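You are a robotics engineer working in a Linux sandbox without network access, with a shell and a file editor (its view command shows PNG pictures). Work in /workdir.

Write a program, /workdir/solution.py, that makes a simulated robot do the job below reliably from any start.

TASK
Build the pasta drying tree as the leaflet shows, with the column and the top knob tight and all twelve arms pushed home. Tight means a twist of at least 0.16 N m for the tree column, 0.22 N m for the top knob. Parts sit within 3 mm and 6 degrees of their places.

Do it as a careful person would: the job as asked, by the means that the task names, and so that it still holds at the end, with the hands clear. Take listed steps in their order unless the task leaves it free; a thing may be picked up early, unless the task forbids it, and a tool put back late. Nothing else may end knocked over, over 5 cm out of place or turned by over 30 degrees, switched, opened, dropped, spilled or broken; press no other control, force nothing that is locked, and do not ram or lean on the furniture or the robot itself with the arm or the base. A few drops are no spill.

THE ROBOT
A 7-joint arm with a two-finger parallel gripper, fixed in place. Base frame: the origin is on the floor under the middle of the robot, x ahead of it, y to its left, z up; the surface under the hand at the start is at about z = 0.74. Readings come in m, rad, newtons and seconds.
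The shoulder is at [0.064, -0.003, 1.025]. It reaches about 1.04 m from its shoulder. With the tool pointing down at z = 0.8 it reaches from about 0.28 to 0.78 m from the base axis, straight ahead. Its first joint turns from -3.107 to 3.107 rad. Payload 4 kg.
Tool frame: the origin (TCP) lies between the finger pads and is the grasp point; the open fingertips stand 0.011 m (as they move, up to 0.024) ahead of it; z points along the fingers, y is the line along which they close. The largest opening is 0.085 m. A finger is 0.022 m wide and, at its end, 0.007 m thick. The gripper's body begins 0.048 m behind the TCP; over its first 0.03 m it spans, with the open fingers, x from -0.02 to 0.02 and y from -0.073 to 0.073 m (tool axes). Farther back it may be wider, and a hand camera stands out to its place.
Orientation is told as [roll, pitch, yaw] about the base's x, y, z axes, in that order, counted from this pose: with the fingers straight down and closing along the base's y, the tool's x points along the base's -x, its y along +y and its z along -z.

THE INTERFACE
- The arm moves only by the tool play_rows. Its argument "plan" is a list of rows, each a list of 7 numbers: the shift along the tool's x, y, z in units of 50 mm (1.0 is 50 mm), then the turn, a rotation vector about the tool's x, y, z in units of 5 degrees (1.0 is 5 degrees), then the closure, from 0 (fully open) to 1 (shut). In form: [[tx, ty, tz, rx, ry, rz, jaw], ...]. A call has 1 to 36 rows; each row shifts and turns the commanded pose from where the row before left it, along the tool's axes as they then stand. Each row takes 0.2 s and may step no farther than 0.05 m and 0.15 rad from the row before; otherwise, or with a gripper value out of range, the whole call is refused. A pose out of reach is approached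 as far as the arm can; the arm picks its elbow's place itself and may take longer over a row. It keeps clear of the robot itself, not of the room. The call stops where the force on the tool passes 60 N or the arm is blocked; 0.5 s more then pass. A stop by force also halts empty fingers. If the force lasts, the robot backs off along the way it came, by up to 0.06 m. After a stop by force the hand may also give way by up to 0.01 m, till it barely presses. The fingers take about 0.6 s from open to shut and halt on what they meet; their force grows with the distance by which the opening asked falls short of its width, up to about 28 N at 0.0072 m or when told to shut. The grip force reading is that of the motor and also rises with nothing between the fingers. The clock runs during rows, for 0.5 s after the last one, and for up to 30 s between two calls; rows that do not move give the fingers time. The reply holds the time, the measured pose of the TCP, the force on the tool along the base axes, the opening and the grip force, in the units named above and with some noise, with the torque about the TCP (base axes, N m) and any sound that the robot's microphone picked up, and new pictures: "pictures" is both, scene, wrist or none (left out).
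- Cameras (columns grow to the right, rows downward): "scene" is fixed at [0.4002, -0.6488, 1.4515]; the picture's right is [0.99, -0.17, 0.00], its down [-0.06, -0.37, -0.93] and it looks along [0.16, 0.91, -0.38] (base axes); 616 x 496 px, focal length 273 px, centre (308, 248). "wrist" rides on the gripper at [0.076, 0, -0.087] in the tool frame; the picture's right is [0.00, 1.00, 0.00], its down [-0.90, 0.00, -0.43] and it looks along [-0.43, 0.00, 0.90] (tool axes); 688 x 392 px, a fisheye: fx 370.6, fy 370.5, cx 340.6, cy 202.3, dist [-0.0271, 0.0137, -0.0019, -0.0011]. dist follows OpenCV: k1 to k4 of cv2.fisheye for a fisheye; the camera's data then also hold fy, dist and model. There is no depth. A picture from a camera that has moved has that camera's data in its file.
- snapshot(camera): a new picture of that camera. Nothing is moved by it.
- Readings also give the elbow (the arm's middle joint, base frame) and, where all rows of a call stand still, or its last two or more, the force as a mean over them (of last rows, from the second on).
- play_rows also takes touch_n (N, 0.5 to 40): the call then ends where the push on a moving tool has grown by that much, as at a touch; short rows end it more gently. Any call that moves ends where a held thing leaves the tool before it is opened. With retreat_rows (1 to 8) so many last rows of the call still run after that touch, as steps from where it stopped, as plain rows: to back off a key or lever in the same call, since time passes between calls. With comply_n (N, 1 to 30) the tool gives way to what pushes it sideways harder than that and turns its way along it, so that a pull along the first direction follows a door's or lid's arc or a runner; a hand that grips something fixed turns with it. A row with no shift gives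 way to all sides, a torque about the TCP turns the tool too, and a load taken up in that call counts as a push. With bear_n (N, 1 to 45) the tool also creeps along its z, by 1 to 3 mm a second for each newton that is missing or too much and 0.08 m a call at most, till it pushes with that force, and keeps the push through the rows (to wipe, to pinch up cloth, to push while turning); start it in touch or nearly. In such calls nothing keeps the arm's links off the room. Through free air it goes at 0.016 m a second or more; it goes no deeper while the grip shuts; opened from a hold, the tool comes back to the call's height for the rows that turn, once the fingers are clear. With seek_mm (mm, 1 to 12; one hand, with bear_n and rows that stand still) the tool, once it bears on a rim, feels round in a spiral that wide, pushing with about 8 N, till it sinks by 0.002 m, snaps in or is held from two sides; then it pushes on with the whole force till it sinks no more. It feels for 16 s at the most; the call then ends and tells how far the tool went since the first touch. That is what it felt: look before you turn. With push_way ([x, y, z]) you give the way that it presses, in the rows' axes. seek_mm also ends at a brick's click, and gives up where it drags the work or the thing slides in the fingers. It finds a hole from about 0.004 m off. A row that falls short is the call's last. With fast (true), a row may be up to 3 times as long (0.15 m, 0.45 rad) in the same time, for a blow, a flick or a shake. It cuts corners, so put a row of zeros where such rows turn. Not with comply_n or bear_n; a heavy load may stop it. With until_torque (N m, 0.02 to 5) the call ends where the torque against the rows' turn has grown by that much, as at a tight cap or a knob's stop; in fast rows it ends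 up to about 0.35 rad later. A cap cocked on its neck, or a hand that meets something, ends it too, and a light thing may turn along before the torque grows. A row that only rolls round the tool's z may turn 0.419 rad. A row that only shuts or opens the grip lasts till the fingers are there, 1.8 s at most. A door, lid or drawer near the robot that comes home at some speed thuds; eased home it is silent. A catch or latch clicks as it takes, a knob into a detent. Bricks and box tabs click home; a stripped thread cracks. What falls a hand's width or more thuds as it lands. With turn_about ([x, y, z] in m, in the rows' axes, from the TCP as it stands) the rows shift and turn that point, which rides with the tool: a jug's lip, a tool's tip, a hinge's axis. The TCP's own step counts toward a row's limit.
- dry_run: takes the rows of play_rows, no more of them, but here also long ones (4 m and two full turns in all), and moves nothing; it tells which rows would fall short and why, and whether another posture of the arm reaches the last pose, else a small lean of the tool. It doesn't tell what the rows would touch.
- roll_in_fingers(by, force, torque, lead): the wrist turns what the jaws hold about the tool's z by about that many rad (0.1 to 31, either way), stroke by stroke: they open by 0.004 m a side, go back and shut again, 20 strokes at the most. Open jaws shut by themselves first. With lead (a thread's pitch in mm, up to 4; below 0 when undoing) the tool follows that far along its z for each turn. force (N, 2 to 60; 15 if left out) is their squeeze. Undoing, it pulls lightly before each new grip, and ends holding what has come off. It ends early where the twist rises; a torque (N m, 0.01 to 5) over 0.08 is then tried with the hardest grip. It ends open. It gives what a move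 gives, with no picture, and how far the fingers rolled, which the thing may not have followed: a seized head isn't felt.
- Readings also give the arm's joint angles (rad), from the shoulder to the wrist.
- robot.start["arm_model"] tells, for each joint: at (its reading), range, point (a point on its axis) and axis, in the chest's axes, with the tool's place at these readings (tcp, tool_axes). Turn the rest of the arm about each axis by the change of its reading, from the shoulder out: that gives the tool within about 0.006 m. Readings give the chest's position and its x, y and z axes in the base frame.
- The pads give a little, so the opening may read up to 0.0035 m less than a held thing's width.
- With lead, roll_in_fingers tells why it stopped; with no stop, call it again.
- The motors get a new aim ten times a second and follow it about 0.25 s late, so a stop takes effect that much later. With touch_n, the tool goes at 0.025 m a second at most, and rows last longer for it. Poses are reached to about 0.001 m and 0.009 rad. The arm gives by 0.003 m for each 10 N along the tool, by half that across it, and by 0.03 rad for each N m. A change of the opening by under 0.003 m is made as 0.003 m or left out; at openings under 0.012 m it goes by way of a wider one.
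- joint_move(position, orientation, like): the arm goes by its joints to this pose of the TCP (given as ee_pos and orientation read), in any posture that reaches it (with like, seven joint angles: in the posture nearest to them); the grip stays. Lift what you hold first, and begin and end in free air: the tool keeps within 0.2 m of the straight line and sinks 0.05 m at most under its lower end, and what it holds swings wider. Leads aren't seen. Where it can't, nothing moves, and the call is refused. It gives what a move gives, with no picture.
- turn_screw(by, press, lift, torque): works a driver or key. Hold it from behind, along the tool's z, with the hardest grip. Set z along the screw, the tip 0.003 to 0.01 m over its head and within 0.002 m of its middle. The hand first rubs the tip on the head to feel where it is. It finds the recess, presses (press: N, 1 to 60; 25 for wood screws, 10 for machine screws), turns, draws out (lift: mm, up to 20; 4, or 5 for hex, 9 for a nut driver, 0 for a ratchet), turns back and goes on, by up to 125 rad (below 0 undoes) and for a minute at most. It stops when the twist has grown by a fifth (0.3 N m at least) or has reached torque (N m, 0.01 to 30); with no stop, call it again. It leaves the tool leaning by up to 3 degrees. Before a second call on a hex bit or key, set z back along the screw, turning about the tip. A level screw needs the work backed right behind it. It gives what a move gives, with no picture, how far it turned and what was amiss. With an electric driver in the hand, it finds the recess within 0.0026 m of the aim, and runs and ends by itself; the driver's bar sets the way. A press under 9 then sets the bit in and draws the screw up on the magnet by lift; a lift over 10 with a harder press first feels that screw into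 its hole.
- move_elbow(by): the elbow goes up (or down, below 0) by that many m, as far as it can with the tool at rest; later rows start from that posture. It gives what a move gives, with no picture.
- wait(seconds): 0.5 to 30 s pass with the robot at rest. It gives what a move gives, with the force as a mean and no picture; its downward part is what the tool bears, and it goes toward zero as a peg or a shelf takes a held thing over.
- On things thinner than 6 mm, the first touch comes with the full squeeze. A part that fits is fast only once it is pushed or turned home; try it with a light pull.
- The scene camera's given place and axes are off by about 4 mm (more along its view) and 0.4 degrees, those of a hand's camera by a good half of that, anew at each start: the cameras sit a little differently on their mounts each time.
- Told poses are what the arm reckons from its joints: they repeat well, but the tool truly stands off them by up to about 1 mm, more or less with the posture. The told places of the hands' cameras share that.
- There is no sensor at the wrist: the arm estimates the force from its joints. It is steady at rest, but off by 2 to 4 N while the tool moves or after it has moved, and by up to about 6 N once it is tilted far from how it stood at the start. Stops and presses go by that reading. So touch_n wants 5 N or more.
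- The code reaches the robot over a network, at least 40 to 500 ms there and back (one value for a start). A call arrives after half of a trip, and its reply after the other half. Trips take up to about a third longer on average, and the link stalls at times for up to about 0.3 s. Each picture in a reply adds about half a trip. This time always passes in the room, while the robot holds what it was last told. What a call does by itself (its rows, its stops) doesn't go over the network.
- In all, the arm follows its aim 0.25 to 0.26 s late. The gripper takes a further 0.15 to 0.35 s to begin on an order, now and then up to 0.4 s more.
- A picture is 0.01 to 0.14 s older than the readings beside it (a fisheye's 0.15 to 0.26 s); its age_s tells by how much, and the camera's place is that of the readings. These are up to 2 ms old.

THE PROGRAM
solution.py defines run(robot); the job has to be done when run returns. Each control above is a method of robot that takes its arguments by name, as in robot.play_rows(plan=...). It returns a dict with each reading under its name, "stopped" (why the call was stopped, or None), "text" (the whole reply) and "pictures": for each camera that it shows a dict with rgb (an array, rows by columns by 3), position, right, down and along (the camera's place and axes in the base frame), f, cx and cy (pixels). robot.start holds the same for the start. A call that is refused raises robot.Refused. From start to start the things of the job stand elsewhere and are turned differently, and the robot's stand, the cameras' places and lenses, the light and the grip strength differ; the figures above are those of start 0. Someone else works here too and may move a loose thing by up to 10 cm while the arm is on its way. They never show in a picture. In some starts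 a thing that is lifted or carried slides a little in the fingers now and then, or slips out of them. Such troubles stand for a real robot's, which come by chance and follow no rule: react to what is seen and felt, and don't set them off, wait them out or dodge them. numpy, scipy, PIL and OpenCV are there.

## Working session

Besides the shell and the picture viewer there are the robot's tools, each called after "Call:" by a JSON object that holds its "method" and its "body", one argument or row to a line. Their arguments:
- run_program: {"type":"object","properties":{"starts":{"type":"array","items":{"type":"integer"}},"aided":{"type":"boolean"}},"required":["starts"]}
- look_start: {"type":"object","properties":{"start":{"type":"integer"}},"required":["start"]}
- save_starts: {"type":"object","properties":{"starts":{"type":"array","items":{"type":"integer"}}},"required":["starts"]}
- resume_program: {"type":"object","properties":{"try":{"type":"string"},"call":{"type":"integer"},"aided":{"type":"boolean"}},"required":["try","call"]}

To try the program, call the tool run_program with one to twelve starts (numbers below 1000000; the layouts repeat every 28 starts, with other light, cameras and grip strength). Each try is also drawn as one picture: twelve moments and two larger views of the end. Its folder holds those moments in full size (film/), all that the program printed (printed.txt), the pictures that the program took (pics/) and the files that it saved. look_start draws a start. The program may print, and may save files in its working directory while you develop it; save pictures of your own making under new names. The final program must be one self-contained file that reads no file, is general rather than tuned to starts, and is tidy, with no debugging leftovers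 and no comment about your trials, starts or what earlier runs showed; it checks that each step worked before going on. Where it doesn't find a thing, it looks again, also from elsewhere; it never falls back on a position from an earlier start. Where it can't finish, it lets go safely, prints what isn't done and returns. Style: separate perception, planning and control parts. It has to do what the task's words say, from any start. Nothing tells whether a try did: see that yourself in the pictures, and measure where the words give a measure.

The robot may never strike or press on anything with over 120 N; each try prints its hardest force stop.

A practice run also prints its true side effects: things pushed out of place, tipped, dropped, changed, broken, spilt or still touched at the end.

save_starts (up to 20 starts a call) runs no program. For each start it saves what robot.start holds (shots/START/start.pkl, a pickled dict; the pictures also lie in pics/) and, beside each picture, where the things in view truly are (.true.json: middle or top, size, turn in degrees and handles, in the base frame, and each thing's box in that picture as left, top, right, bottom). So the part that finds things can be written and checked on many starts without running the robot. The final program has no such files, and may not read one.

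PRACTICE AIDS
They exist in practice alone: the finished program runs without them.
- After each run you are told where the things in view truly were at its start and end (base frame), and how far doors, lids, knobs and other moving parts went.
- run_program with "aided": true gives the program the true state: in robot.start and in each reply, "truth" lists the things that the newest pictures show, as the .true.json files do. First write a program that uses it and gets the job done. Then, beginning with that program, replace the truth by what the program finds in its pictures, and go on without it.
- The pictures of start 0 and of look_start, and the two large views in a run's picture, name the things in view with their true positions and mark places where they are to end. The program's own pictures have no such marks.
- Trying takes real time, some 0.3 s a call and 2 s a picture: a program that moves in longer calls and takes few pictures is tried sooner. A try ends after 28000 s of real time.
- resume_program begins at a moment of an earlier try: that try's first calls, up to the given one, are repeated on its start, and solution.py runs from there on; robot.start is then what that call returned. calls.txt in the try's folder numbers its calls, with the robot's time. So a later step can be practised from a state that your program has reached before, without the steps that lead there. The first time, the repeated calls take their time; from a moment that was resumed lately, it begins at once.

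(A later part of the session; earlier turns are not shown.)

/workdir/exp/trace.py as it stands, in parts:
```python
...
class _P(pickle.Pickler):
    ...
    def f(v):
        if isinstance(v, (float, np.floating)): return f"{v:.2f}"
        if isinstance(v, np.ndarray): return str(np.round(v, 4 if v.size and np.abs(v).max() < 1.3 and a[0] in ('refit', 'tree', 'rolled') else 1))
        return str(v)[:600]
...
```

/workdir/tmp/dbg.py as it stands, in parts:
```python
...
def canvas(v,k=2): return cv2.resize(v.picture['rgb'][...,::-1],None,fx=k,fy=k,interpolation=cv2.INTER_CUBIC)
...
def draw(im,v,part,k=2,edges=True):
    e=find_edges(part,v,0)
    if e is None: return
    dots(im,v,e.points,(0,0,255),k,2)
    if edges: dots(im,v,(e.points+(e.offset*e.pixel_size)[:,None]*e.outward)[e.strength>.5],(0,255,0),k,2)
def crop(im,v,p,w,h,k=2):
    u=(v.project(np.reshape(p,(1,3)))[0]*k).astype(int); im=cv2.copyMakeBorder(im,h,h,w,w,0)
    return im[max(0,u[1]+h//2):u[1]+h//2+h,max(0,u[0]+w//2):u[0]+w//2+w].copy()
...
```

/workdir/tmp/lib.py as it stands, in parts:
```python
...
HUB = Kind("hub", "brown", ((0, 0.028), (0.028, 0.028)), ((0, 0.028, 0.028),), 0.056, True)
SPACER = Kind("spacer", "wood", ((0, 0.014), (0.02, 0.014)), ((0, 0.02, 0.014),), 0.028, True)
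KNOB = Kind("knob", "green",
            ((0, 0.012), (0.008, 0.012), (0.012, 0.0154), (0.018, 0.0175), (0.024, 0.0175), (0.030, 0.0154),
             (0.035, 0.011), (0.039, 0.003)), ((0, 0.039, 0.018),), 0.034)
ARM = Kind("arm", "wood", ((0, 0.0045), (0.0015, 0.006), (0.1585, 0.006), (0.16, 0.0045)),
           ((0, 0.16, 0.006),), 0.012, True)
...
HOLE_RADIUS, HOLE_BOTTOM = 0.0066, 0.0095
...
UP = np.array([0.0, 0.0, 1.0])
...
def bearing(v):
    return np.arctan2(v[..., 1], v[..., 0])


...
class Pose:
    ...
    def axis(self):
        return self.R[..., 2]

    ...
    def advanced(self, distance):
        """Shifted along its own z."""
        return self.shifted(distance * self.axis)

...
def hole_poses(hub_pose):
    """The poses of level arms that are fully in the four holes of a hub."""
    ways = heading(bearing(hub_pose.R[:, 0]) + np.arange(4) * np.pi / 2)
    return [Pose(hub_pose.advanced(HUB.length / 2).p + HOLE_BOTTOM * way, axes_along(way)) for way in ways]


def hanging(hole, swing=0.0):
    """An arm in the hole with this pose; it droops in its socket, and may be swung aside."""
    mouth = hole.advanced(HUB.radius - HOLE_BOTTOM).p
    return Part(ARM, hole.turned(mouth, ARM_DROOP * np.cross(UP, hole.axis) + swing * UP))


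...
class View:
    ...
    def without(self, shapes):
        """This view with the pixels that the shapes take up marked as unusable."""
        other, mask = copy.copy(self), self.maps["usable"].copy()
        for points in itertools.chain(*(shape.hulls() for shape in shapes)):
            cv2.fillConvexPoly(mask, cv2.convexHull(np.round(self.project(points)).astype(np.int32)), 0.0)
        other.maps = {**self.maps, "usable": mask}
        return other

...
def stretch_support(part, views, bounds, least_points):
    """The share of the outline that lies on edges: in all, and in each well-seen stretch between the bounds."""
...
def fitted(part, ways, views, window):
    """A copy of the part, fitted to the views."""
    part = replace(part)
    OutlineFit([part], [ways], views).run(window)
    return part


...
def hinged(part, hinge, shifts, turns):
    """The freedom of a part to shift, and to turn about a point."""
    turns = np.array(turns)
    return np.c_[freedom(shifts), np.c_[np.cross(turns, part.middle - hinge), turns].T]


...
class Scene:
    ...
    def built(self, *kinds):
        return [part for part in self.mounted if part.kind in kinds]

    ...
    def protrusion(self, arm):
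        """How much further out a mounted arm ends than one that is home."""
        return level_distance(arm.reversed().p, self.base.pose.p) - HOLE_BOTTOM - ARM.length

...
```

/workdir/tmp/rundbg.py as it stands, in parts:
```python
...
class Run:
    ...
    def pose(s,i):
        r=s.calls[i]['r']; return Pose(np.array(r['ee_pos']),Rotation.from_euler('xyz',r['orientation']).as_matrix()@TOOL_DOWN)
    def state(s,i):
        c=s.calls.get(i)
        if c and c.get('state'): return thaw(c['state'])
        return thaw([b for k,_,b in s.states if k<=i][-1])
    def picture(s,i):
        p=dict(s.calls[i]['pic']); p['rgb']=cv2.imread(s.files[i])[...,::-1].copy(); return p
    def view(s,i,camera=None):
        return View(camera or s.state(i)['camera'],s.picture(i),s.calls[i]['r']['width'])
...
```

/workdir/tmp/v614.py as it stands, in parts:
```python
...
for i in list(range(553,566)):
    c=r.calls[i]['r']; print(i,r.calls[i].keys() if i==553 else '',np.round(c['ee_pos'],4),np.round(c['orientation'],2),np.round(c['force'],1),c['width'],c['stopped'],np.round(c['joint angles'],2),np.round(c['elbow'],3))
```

```bash
cd /workdir/runs; awk -F'[][ ]' '$2>=905' 069_start614/trace.txt | grep -v "sitting\|   yaw\|press\|probe\|sighted" | cut -c1-170 | awk '!/hanging/ || $5<0.3' | head -150; grep -l "heard" 06[0-9]*/trace.txt | while read f; do echo $f; grep -A1 heard $f | cut -c1-130; done
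```

```text
[916 2130s c191] TROUBLE the arm does not go into its hole
[925 2150s c192]    hanging 0.03 -0.25 3.50 -0.18
[925 2150s c192]    hanging 0.03 -2.19 3.56 -0.32
[925 2150s c192]    hanging 0.06 -1.67 3.50 1.49
[925 2150s c192]    hanging 0.03 -0.27 3.50 -0.03
[925 2150s c192]    hanging 0.03 -0.26 3.48 0.36
[925 2150s c192]    hanging 0.09 -0.69 3.52 -0.28
[926 2154s c194] held arm 0.53 0.89 foot [ 0.2 -0.   0.4] tip 0.06 11.60
[928 2158s c195] held arm 0.78 0.99 foot [ 0.  -0.8  3.5] tip 1.27 11.60
[928 2158s c195]    hole 0.37 0.78 1.00 0.40
[928 2158s c195] TROUBLE the arm cannot be brought to its place as it is held
[954 2204s c197] tree [0.9584 0.6197 0.    ] [0.438  0.4052 0.74  ]
[954 2204s c197] stock a0.99 a0.99 a0.99 a0.98 a0.88 a0.44
[962 2220s c201]    hanging 0.03 -0.30 3.51 -0.26
[962 2220s c201]    hanging 0.04 -0.30 3.45 0.71
[962 2220s c201]    hanging 0.07 -5.06 4.07 -1.78
[962 2220s c201]    hanging 0.06 1.24 3.47 -1.76
[962 2220s c201]    hanging 0.07 -0.32 3.39 0.24
[962 2220s c201]    hanging 0.06 -0.40 3.58 0.83
[962 2220s c201] pick arm 0.82 lean 1.37 [ 17.2   0.  149.9]
[966 2232s c204] refit arm 1.00 [-1.   0.2 -2.1] [0.5573 0.0777 0.746 ]
[966 2232s c204]    anew 0.70 26.00 lean 1.12 [ 22.3   0.  135.7]
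[972 2241s c204] held arm 0.89 0.93 foot [-0.2  0.3 -0.4] tip -0.07 11.60
[974 2245s c205] held arm 0.25 0.72 foot [-3.2  1.1 -5.1] tip -1.96 11.60
[974 2245s c205] TROUBLE the arm has shifted in the fingers
[988 2274s c206]    hanging 0.06 -0.37 3.64 -2.05
[988 2274s c206]    hanging 0.03 -0.35 3.45 -0.12
[988 2274s c206]    hanging 0.07 -1.28 3.64 1.87
[988 2274s c206]    hanging 0.03 -0.29 3.51 0.15
[988 2274s c206]    hanging 0.06 3.80 3.30 0.98
[988 2274s c206]    hanging 0.06 -0.71 3.57 2.58
[988 2274s c206] pick arm 0.65 lean 1.12 [ 22.3   0.  135.7]
[992 2284s c209] refit arm 1.00 [3.  1.8 0. ] [-0.0513  0.656   0.746 ]
[992 2284s c209]    anew 0.65 26.00 lean 1.12 [ 22.3   0.  135.7]
[997 2292s c209] held arm 0.81 1.00 foot [-0.1  1.   0.2] tip 0.09 11.60
[999 2300s c210] held arm 0.99 1.00 foot [-0.8 -0.2 -0. ] tip -0.10 11.60
[999 2300s c210]    hole 0.34 0.81 0.00 0.80
[1011 2318s c211] pick arm 1.55 lean 1.37 [21.7  0.  84.9]
[1015 2326s c212] refit arm 1.00 [-2.2 -0.5  0. ] [ 0.6754 -0.0724  0.746 ]
[1015 2326s c212]    anew 1.55 26.00 lean 1.37 [21.7  0.  84.9]
[1020 2333s c212] held arm 0.95 0.98 foot [-0.4 -0.8 -0.1] tip -0.18 11.60
[1022 2341s c213] held arm 0.17 0.90 foot [0.7 1.3 0.5] tip 0.27 11.60
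[1022 2341s c213]    hole 0.51 0.79 -1.00 0.40
[1037 2369s c218] refit arm 1.00 [-0.7006 -0.5875  0.    ] [0.2474 0.3929 0.746 ]
[1037 2369s c218] shove [247.4 392.9 746. ] [299.5 471.8 767.9] [-19.3 -22.9   0. ] 0.00 [-0.7  0.6 -0.5  0.6  0.8  0.   0.4 -0.3 -0.9]
[1045 2391s c223] shoved [-0.4  0.7 -0.8] [-2.3  1.6 -1.3]
[1071 2436s c225] tree [-0.5201  0.2251  0.    ] [0.4373 0.4048 0.74  ]
[1071 2436s c225] stock a1.00 a1.00 a0.87
[1071 2436s c225] pick arm 0.41 lean 1.27 [ 22.2   0.  117.2]
[1075 2449s c228] refit arm 1.00 [-0.0061 -0.5041  0.    ] [0.2432 0.4294 0.746 ]
[1075 2449s c228]    anew 0.36 26.00 lean 1.27 [ 22.2   0.  117.2]
[1080 2457s c229] held arm 0.87 0.82 foot [-0.6 -0.1  0.3] tip 0.03 11.90
[1082 2465s c229] held arm 0.92 1.00 foot [-0.8 -0.3 -0.1] tip -0.11 11.60
[1082 2465s c229]    hole 0.47 0.95 0.50 0.80
[1092 2479s c230] pick arm -0.06 lean 1.57 [20.  0. 80.]
[1098 2496s c230] refit arm 1.00 [-0.1941  0.4256  0.    ] [0.2276 0.3691 0.746 ]
[1098 2496s c230]    anew 0.01 26.00 lean 1.57 [20.  0. 80.]
[1103 2503s c230] held arm 0.88 1.00 foot [-0.1  0.6  0.1] tip -0.04 11.60
[1105 2507s c231] held arm 0.87 0.94 foot [-0.3 -0.2 -0.7] tip -0.68 11.60
[1105 2507s c231]    hole 0.49 0.95 -1.50 1.60
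[1118 2526s c231] pick arm -1.37 lean 2.17 [ 21.9   0.  131.2]
[1124 2544s c232] refit arm 0.99 [ 2.1  2.3 -6. ] [0.8571 0.2403 0.746 ]
[1128 2552s c234] refit arm 1.00 [-0.2897 -0.2526  0.    ] [0.8568 0.2401 0.746 ]
[1128 2552s c234] shove [856.8 240.1 746. ] [787.7 310.4 765.9] [ 102.1 -123.2    0. ] 0.00 [-0.6  0.8  0.   0.7  0.6  0.5  0.4  0.3 -0.9]
[1137 2593s c251] shoved [-1.   0.9 -1.7] [-4.2 -1.4 -0.7]
[1139 2595s c251] TROUBLE there is no room to look from
[1140 2603s c251]    opens late
[1161 2637s c253] tree [0.3585 0.0012 0.    ] [0.4377 0.4052 0.74  ]
[1161 2637s c253] stock a0.73
[1169 2653s c257]    hanging 0.06 -0.62 3.45 0.85
[1169 2653s c257]    hanging 0.07 -0.42 3.52 1.23
[1169 2653s c257] TROUBLE there is no room to look from
[1177 2667s c260]    hanging 0.05 -0.75 3.43 0.92
[1177 2667s c260]    hanging 0.08 -0.41 3.55 1.08
[1177 2667s c260] TROUBLE there is no room to look from
[1197 2702s c263] tree [-0.6662 -0.5372  0.    ] [0.4373 0.4043 0.74  ]
[1197 2702s c263] stock a0.73
[1205 2717s c266]    hanging 0.06 4.18 3.32 1.64
[1205 2717s c266]    hanging 0.09 -0.41 3.44 0.21
[1205 2717s c266] TROUBLE there is no room to look from
[1213 2731s c269]    hanging 0.06 4.58 3.34 1.65
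[1213 2731s c269]    hanging 0.09 -0.80 3.49 0.04
[1213 2731s c269] TROUBLE there is no room to look from
064_start19/trace.txt
[295 802s c117]    ! play_rows heard: thud | stopped in row 5: the held thing left the tool
[295 802s c117] TROUBLE the knob has left the fingers
068_start37/trace.txt
[100 417s c51]    ! play_rows heard: thud | stopped in row 7: the held thing left the tool
[100 417s c51] TROUBLE the spacer has left the fingers
069_start614/trace.txt
[88 355s c50]    ! play_rows heard: thud
[90 357s c50]    sighted hub 0.93 [-0.1  0.2 -0.7]
--
[558 1429s c104]    ! play_rows heard: thud, thud, thud, thud
[584 1473s c105]    sighted tree 0.69 [ 0.4  0.9 -0.6]
--
[850 2022s c188]    ! play_rows heard: thud, thud
[851 2022s c188]    sitting 0 [ 81.   63.1 100. ] [-0.   0.1 -0.1]
```

```bash
cd /workdir/runs; sed -n 1,40p 069_start614/trace.txt | cut -c1-200; cd ../tmp; cat > v614c.py <<'E'
from rundbg import *
r=Run('069_start614')
for i in list(range(84,92))+list(range(844,853)):
    c=r.calls[i]['r']; print(i,r.calls[i]['n'],r.calls[i]['rows'],np.round(c['ee_pos'],4),np.round(c['orientation'],2),np.round(c['force'],1),c['width'],c['stopped'],np.round(c['joint angles'],2),np.round(c['elbow'],3))
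print(r.calls[88]['r']['text'])
ims=[]
for i in (849,851,840,925):
    j=max(p for p in r.pics if p<=i)
    im=r.picture(j)['rgb'].copy(); cv2.putText(im,str(j),(5,20),0,0.7,(255,0,0),2); ims.append(im)
m=np.vstack([np.hstack(ims[k:k+2]) for k in (0,2)])
cv2.imwrite('v.png',m[...,::-1])
E
python3 v614c.py
```

```text
[0 0s c0] STEP looking over the table
[19 36s c1] stock c0.94 h1.00 h1.00 h0.99 s0.96 s0.94 s0.92 k1.00 a1.00 a0.99 a0.99 a0.99 a0.99 a0.99 a0.97 a0.96 a0.94 a0.92 a0.88 a0.85
[30 81s c24] stock c0.91 h1.00 h1.00 h1.00 s0.97 s0.95 s0.92 k1.00 a1.00 a1.00 a0.99 a0.99 a0.98 a0.98 a0.96 a0.96 a0.95 a0.89 a0.86 a0.85
[30 81s c24] STEP setting the column on its stud
[30 81s c24] pick column 1.54 lean 0.85 [ 8.8  0.  70.7]
[32 103s c41]    sighted column 0.91 [-0.2  0.4 -0.4]
[32 103s c41] refit column 0.91 [-0.0988 -0.1637  0.    ] [0.5752 0.4827 0.88  ]
[32 103s c41]    anew 1.55 52.00 lean 0.85 [ 8.8  0.  70.7]
[38 113s c41] held column 0.54 0.81 foot [-0.4  1.  -2.1] tip 0.22 30.00
[38 113s c41]    sighted base 1.00 [ 0.6 -0.3  0.2]
[40 116s c41] peck [0. 0. 0.] -7.12 [-3.2 -1.9 -0.1]
[40 116s c41] rest 1.38 [-3.2 -1.9 -0.1]
[44 121s c41]    sighted column 0.82 [-0.   0.3 -0.1]
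[44 121s c41]    sighted tree 0.83 [ 0.   0.4 -0.1]
[44 121s c41] STEP screwing the column tight
[48 178s c42] rolled 12.00 0.10 12.01 None [0.414  0.3712 1.0363]
[49 236s c42] rolled 12.00 0.10 12.01 None [0.4142 0.3709 1.0334]
[50 277s c42]    ! roll_in_fingers stopped: the twist at the wrist rose to the torque asked for
[50 277s c42] rolled 11.63 0.10 3.00 the twist at the wrist rose to the torque asked for [0.414  0.3711 1.0333]
[57 292s c43] tighten 0.12 stopped in row 4: the torque grew by the amount asked; the commanded pose is now the measured one [0.28, -0.42, 0.54] [-2.2 -3.9 -1.8] 37.70
[61 300s c43] tighten 0.28 stopped in row 8: the torque grew by the amount asked; the commanded pose is now the measured one [0.27, -0.52, 0.47] [-2.2 -3.5 -2.4] 38.20
[65 310s c43] tighten 0.86 None [0.14, -0.72, 0.63] [-4.1 -6.1  0. ] 21.70
[73 323s c43]    sighted tree 0.92 [ 2.3 -1.3  0.3]
[73 323s c43]    sighted tree 0.91 [-0.9 -1.9  0.2]
[73 323s c43] tree [-1.3  2.   0. ] [0.4133 0.3743 0.74  ]
[73 323s c43] STEP fitting the bottom hub
[73 323s c43] pick hub 1.05 lean 0.80 [ 7.9  0.  25.8]
[75 334s c50]    sighted hub 0.62 [ 0.3  2.3 -0.6]
[75 334s c50] refit hub 1.00 [0.1483 0.24   0.    ] [0.153  0.4102 0.754 ]
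[75 334s c50]    anew 1.05 78.00 lean 0.80 [ 7.9  0.  25.8]
[75 334s c50]    yaw -13.58 0.48 46.42
[81 345s c50] held hub 0.34 0.45 foot [0.1 0.8 3. ] tip 0.14 57.20
[81 345s c50]    sighted rod 0.82 [-0.2  0.8  0.8]
[83 349s c50] peck [0. 0. 0.] -14.89 [-2.9 -4.8  2. ]
[86 352s c50] rest 135.14 [-1.7 -2.  -3.2]
[88 355s c50]    ! play_rows heard: thud
[90 357s c50]    sighted hub 0.93 [-0.1  0.2 -0.7]
[90 357s c50]    sighted tree 0.92 [-0.1  0.3 -0.7]
[90 357s c50]    yaw -28.04 0.00 11.96
[90 357s c50] STEP fitting the bottom spacer
84 play_rows 32 [0.4057 0.3791 1.0515] [-0.   -0.8  -0.64] [-2.6 -2.5  0.3] 0.0572 stopped in row 4: the force on the tool changed by as much as was asked; the commanded pose now lies on the row's line, as far along as the tool got [ 1.09  0.63 -0.29  1.28  0.88  1.65  1.03] [0.179 0.218 1.365]
85 play_rows 31 [0.4056 0.379  1.0514] [ 0.   -0.8  -0.64] [-2.3 -2.9  0.3] 0.0572 stopped in row 3: the force on the tool changed by as much as was asked; the commanded pose now lies on the row's line, as far along as the tool got [ 1.09  0.63 -0.29  1.28  0.88  1.65  1.02] [0.179 0.218 1.365]
86 play_rows 31 [0.4054 0.3787 1.0473] [ 0.01 -0.79 -0.64] [-1.7 -2.  -3.2] 0.0572 stopped in row 3: the force on the tool changed by as much as was asked; the commanded pose now lies on the row's line, as far along as the tool got [ 1.09  0.63 -0.29  1.3   0.88  1.63  1.01] [0.179 0.215 1.367]
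87 play_rows 2 [0.4056 0.379  1.0505] [ 0.   -0.8  -0.64] [ 0.4 -2.5 -4.1] 0.0572 None [ 1.09  0.63 -0.29  1.29  0.88  1.64  1.03] [0.179 0.216 1.366]
88 play_rows 1 [0.4044 0.3799 1.0504] [ 0.   -0.8  -0.64] [-0.5  0.1 -0.9] 0.0775 None [ 1.09  0.63 -0.29  1.29  0.88  1.65  1.03] [0.179 0.217 1.365]
89 play_rows 6 [0.3759 0.4014 1.0849] [ 0.   -0.8  -0.64] [-2.7 -1.9 -2.4] 0.0775 None [ 1.16  0.64 -0.3   1.16  0.87  1.77  1.06] [0.164 0.227 1.364]
90 play_rows 1 [0.376  0.4013 1.0848] [ 0.   -0.8  -0.64] [-2.9 -2.  -2.3] 0.0775 None [ 1.16  0.64 -0.3   1.16  0.87  1.77  1.06] [0.164 0.227 1.364]
91 play_rows 12 [0.3181 0.2233 0.8262] [-0.   -0.8  -0.52] [-2.8 -0.7  0.1] 0.0497 None [ 1.18  0.72 -0.26  2.21  1.14  1.04  0.19] [0.169 0.254 1.342]
844 play_rows 1 [0.2849 0.5045 0.8342] [-0.   -0.6   0.06] [-1.1 -3.  -1.3] 0.0259 None [ 1.4   0.77 -0.11  1.66  0.94  0.86  1.04] [0.116 0.287 1.327]
845 play_rows 4 [0.3126 0.5056 0.7928] [-0.   -0.6   0.06] [-3.  -1.2 -1.6] 0.0259 None [ 1.37  0.85 -0.07  1.66  1.    0.77  1.  ] [0.129 0.309 1.302]
846 play_rows 8 [0.3297 0.5075 0.7672] [ 0.   -0.6   0.06] [-2.1  1.1 -2.6] 0.0259 None [ 1.36  0.91 -0.04  1.65  1.05  0.72  0.96] [0.135 0.323 1.284]
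847 play_rows 1 [0.3294 0.5076 0.7683] [-0.   -0.6   0.07] [-2.  0. -3.] 0.0116 None [ 1.36  0.91 -0.04  1.65  1.05  0.72  0.96] [0.135 0.322 1.284]
848 play_rows 7 [0.3287 0.5064 0.8284] [ 0.   -0.6   0.06] [-3.  -1.1 -2.8] 0.0116 None [ 1.32  0.79 -0.1   1.64  0.98  0.82  1.09] [0.139 0.289 1.32 ]
849 play_rows 1 [0.3286 0.5064 0.828 ] [-0.   -0.6   0.07] [-3.  -1.  -2.8] 0.0116 None [ 1.32  0.8  -0.1   1.64  0.98  0.82  1.09] [0.139 0.289 1.32 ]
850 play_rows 18 [0.3337 0.3734 0.9948] [ 0.   -0.53 -0.47] [-1.1 -0.1 -2.9] 0.0116 None [ 1.21  0.46 -0.11  1.58  0.6   1.28  1.14] [0.131 0.171 1.403]
851 play_rows 1 [0.3335 0.3736 0.9947] [ 0.   -0.53 -0.47] [-0.9 -0.1 -2.7] 0.0116 None [ 1.21  0.46 -0.11  1.58  0.6   1.28  1.14] [0.131 0.171 1.403]
852 play_rows 12 [0.2886 0.4143 0.9206] [ 0.3  -0.58 -0.27] [-1.9 -0.5 -1. ] 0.0116 None [ 1.39  0.42 -0.07  2.02  1.05  0.74  0.7 ] [0.096 0.168 1.409]
time: 354.7
ee_pos: [0.4044, 0.3799, 1.0504]
orientation: [0.0, -0.796, -0.637]
force: [-0.5, 0.1, -0.9]
mean force: [0.04, -0.82, -2.07]
ft_torque: [0.01, -0.45, 0.0]
width: 0.0775
grip_force: 0.0
joint angles: [1.093, 0.632, -0.291, 1.286, 0.88, 1.648, 1.026]
elbow: [0.1791, 0.2169, 1.3649]
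joints allow a turn about the tool's z of: [5.411, -2.094]
chest position: [0.0, 0.0, 1.0247]
chest axes: [[1.0, 0.0, 0.0], [0.0, 1.0, 0.0], [0.0, 0.0, 1.0]]
heard: thud
```

View /workdir/tmp/v.png

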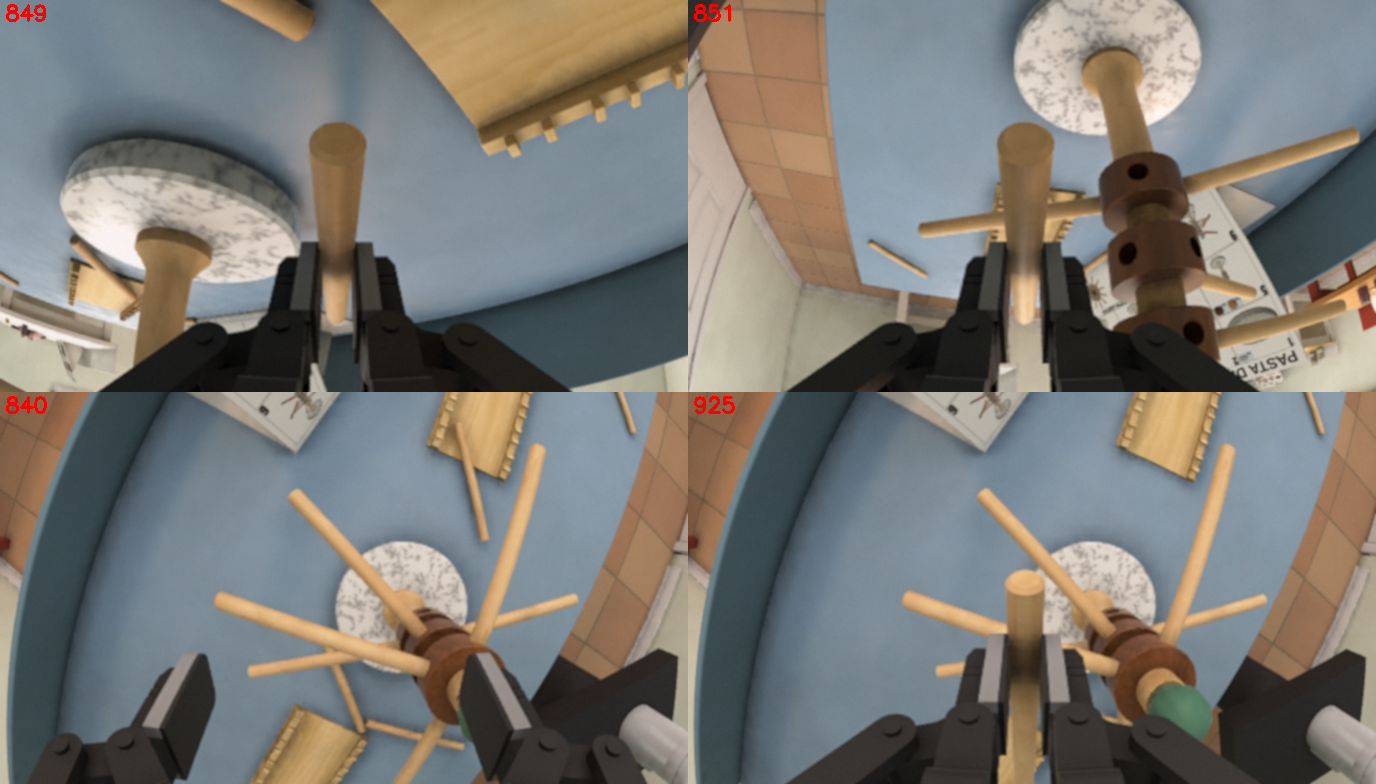

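```bash
cd /workdir/runs; grep -h " rest " 0[56]*/trace.txt | awk '{print $5}' | python3 -c "
import sys,numpy as np
v=np.array([float(x) for x in sys.stdin]); print(len(v),np.percentile(v,[0,5,50,95,100]),np.sort(v)[-12:])"; grep " rest " 0[56]*/trace.txt | awk '$5>4' | cut -c1-120; cd ../tmp; cat > v614d.py <<'E'
from rundbg import *
r=Run('069_start614')
ims=[]
for i in (834,836,838,840,919,921,923,925):
    j=max(p for p in r.pics if p<=i)
    im=r.picture(j)['rgb'].copy(); cv2.putText(im,str(j),(5,20),0,0.7,(255,0,0),2); ims.append(im)
m=np.vstack([np.hstack([ims[k],ims[k+4]]) for k in range(4)])
cv2.imwrite('v.png',m[...,::-1])
for i in (849,926):
    sc=r.state(i)['scene']; print(i,[(round(np.degrees(bearing(a.pose.axis))),round(a.pose.p[2],3),round(a.support,2)) for a in sc.built(ARM)])
E
python3 v614d.py
```

```text
300 [ -3.38   -0.68    0.415   1.73  141.01 ] [  1.86   2.05   2.33   2.38   2.44   4.22  17.04  44.99  51.94  85.1
 135.14 141.01]
051_start17/trace.txt:[279 684s c102] rest 141.01 [-0.5 -0.8  2.4]
054_start20/trace.txt:[147 439s c58] rest 85.10 [-2.4  3.  -2.3]
055_start23/trace.txt:[260 782s c101] rest 17.04 [ 3.  -0.4  0.3]
056_start25/trace.txt:[230 772s c73] rest 4.22 [-1.5 -0.9 -0.5]
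060_start30/trace.txt:[148 510s c58] rest 44.99 [-0.5  0.8  0. ]
068_start36/trace.txt:[181 576s c82] rest 51.94 [1.8 1.9 0.4]
069_start614/trace.txt:[86 352s c50] rest 135.14 [-1.7 -2.  -3.2]
849 [(85, np.float64(0.899), 0.87), (-95, np.float64(0.899), 0.96), (26, np.float64(0.947), 0.87), (-37, np.float64(0.995), 0.99), (55, np.float64(0.995), 0.9), (144, np.float64(0.995), 0.57)]
926 [(85, np.float64(0.899), 0.94), (173, np.float64(0.899), 0.93), (-95, np.float64(0.899), 0.95), (26, np.float64(0.947), 0.9), (-37, np.float64(0.995), 0.95), (55, np.float64(0.995), 0.93)]
```

View /workdir/tmp/v.png

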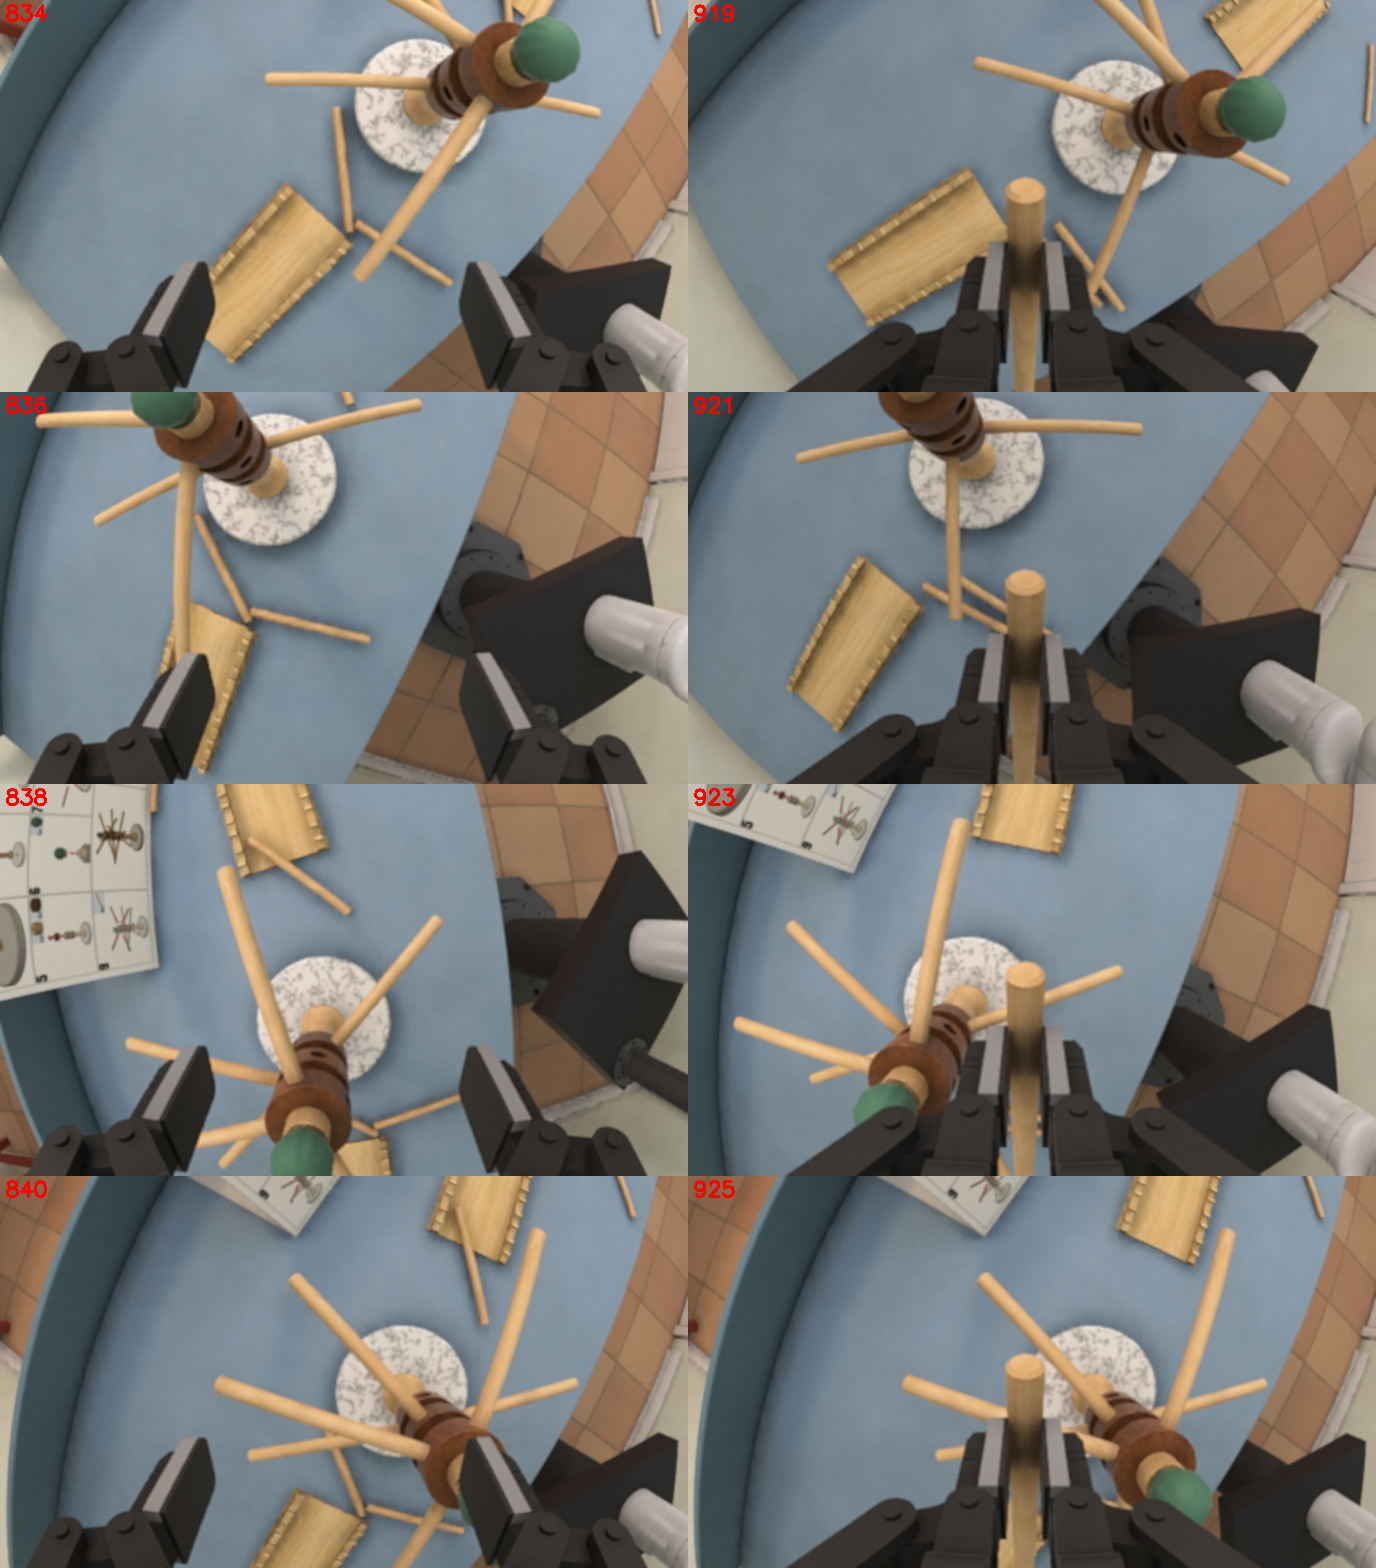

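```bash
cd /workdir/tmp; sed -n 130,250p ../src/20*.py; cat > v614e.py <<'E'
from rundbg import *
r=Run('069_start614')
st=r.state(849); sc=st['scene']; a=sc.built(ARM)[-1]
core=sc.built(HUB,SPACER,KNOB)
hole=max(hole_poses(sc.built(HUB)[2].pose),key=lambda h:h.axis@a.pose.axis)
ims=[]
for grp in ((758,760,762,764),(797,799,801,803),(834,836,838,840)):
    vs=[r.view(i,st['camera']).without(core) for i in grp]
    way, mouth = hole.axis, hole.advanced(HUB.radius - HOLE_BOTTOM).p
    side = np.cross(UP, way)
    shifts, turns = [0.003 * way, 0.001 * side, 0.0007 * UP], [0.03 * UP, 0.012 * side]
    for out in (0,0.004,0.008,0.012,0.016):
        g=hanging(hole.advanced(out),0); f=fitted(g,hinged(g,mouth,shifts,turns),vs,0.005)
        print(grp,out,round(f.support,2),round(sc.protrusion(f)*1e3,1),round(np.degrees(np.arcsin(-f.pose.axis[2])),1),stretch_support(f,vs,(0.002, 0.158), (6, 16, 6))[1] if 0 else '')
for i in (834,836):
    v=r.view(i,st['camera']); im=canvas(v,3); draw(im,v,a,3); ims.append(crop(im,v,a.middle,800,800,3))
cv2.imwrite('v.png',np.hstack(ims))
E
python3 v614e.py
```

```text
        height, radius = (start + np.outer((np.arange(count) + 0.5) / max(count, 1), step)).T
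        cosine = (radius - up / out * (eye[2] - height)) / max(np.hypot(eye[0], eye[1]), 1e-6)
        real = np.abs(cosine) < 1
        for side in (-1, 1):
            radial = heading(bearing(eye) + side * np.arccos(cosine[real]))
            points.append(radius[real, None] * radial + height[real, None] * UP)
            outward.append(out * radial + up * UP)
    points, outward = np.vstack(points), np.vstack(outward)
    free = ~ray_meets(kind, eye, points + 0.0007 * outward)
    return points[free], outward[free]


def ray_meets(kind, eye, through):
    """Whether the rays from eye through these points meet the part; in its frame."""
    heights, radii = np.array(kind.profile).T
    ray = through - eye
    nearest = -(ray[:, :2] @ eye[:2]) / np.maximum(dot(ray[:, :2], ray[:, :2]), 1e-12)
    rise = np.where(np.abs(ray[:, 2:]) < 1e-9, 1e-9, ray[:, 2:])
    probes = eye + np.c_[nearest, (heights - eye[2]) / rise][..., None] * ray[:, None]
    within = np.abs(probes[..., 2] - (heights[0] + heights[-1]) / 2) <= np.ptp(heights) / 2 + 1e-6
    return np.any(within & (np.hypot(probes[..., 0], probes[..., 1]) < np.interp(probes[..., 2], heights, radii)), 1)


@dataclass
class Edges:
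    """Outline points of a part in one view, and how many pixels further out an edge was found."""
    view: View
    points: np.ndarray
    outward: np.ndarray
    offset: np.ndarray
    strength: np.ndarray

    @property
    def pixel_size(self):
        return np.linalg.norm(self.points - self.view.pose.p, axis=1) / self.view.focal

    @property
    def hits(self):
        """For each point, how well it lies on an edge."""
        return self.strength * ramp(np.abs(self.offset) - 0.0004 / self.pixel_size, 1.6, 0.9)


def find_edges(part, view, window):
    """Looks for the part's edge within window of where its outline should be; None if out of view."""
    eye = view.pose.p
    points, outward = silhouette(part.kind, part.pose.local(eye))
    points, outward = part.pose.world(points), outward @ part.pose.R.T
    shown = view.shows(points) if len(points) else []
    if np.sum(shown) < 8:
        return None
    points, outward = points[shown], outward[shown]
    size = np.linalg.norm(points - eye, axis=1) / view.focal
    reach = max(2.5, window / np.median(size))
    steps = np.arange(-np.ceil(reach) - 3, np.ceil(reach) + 3.1, 0.5)
    pixels = view.project(points[:, None] + steps[:, None] * (size[:, None] * outward)[:, None])
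    look, rgb, own, usable = (view.read(name, pixels) for name in ("look", "rgb", part.kind.colour, "usable"))
    change, slope = (np.linalg.norm(values[:, 7:-3] - values[:, 3:-7], axis=-1) for values in (look, rgb))
    inside, outside = np.maximum(own[:, :-10], own[:, 2:-8]), own[:, 10:]
    change *= 1 - 0.5 * outside
    if part.kind is ARM:    # against a rack an arm may show by nothing but its pinker hue
        pink = view.read("pink", pixels)
        fading = np.clip(1.2 * (pink[:, :-10] - pink[:, 7:-3]), 0, 0.1) * outside * own[:, 7:-3]
        change, slope = np.maximum(change, fading), np.maximum(slope, 600 * fading)
    response = change * inside * (usable[:, :-10] * usable[:, 10:] > 0.99)
    steps = steps[5:-5]
    best = np.clip(np.argmax(response * np.exp(-0.6 * (steps / reach) ** 2), 1), 1, len(steps) - 2)
    rows, near = np.arange(len(points))[:, None], np.clip(best[:, None] + np.arange(-4, 5), 0, len(steps) - 1)
    peak = slope[rows, near]
    peak = np.maximum(peak - 0.6 * peak.max(1, keepdims=True), 1e-9)
    offset = dot(peak, steps[near]) / peak.sum(1)
    return Edges(view, points, outward, offset, ramp(response[rows[:, 0], best], 0.015, 0.06))


def stretch_support(part, views, bounds, least_points):
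    """The share of the outline that lies on edges: in all, and in each well-seen stretch between the bounds."""
    found = [edges for view in views if (edges := find_edges(part, view, 0)) is not None]
    if not found:
        return 0.0, []
    hits = np.concatenate([edges.hits for edges in found])
    stretch = np.digitize(part.pose.local(np.vstack([edges.points for edges in found]))[:, 2], bounds)
    well_seen = [i for i, least in enumerate(least_points) if np.sum(stretch == i) >= least]
    return hits.mean(), [hits[stretch == i].mean() for i in well_seen]


def support(part, views):
    """The share of the outline that lies on edges; an arm also needs some in each of its stretches."""
    whole, stretches = stretch_support(part, views, (0.002, 0.03, 0.13, 0.158), (6, 16, 16, 16, 6))
    return float(min(whole, 0.25 + min(stretches, default=0.0)) if part.kind is ARM else whole)


def freedom(shifts=(), turns=()):
    """The ways in which a fit may move a thing: columns of (shift, turn), each one deviation long."""
    return np.array([[*s, 0, 0, 0] for s in shifts] + [[0, 0, 0, *t] for t in turns], float).reshape(-1, 6).T


def sliding(deviation):
    return freedom(deviation * np.eye(3)[:2])


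def floating(part, shift, tilt):
    return freedom(np.diag(np.broadcast_to(shift, 3)), np.broadcast_to(tilt, 2)[:, None] * part.pose.R.T[:2])


class OutlineFit:
    """Moves parts, and on request the camera's mount, until their outlines lie on edges."""

    MOUNT_FREEDOM = freedom(np.diag((0.002, 0.002, 0.006)), 0.004 * np.eye(3))
    EDGE_NOISE, INDEPENDENT_POINTS = 0.5, 12

    def __init__(self, parts, freedoms, views, calibrate=False):
        self.parts, self.views, self.camera = parts, views, views[0].camera
        self.freedoms = list(freedoms) + [self.MOUNT_FREEDOM if calibrate else freedom()]
        ends = np.cumsum([0] + [f.shape[1] for f in self.freedoms])
        self.slots = [slice(a, b) for a, b in zip(ends, ends[1:])]
        self.moved = np.zeros(ends[-1] + len(parts))
        self.swell = ends[-1]

    def run(self, window):
        for scale in (1, 0.7, 0.4, 0.2, 0, 0):
            found = [(i, edges) for i, part in enumerate(self.parts) for view in self.views
                     if (edges := find_edges(part, view, scale * window)) is not None]
(758, 760, 762, 764) 0 0.74 0.9 5.4 
(758, 760, 762, 764) 0.004 0.74 1.2 5.8 
(758, 760, 762, 764) 0.008 0.75 1.7 6.2 
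(758, 760, 762, 764) 0.012 0.76 2.0 6.5 
(758, 760, 762, 764) 0.016 0.76 2.2 6.7 
(797, 799, 801, 803) 0 0.62 -0.6 4.9 
(797, 799, 801, 803) 0.004 0.67 0.1 5.7 
(797, 799, 801, 803) 0.008 0.69 0.5 6.1 
(797, 799, 801, 803) 0.012 0.7 0.8 6.4 
(797, 799, 801, 803) 0.016 0.25 8.2 6.3 
(834, 836, 838, 840) 0 0.57 -2.6 4.5 
(834, 836, 838, 840) 0.004 0.58 -2.3 4.7 
(834, 836, 838, 840) 0.008 0.58 -2.2 4.8 
(834, 836, 838, 840) 0.012 0.25 9.9 4.6 
(834, 836, 838, 840) 0.016 0.25 13.9 4.6 
```

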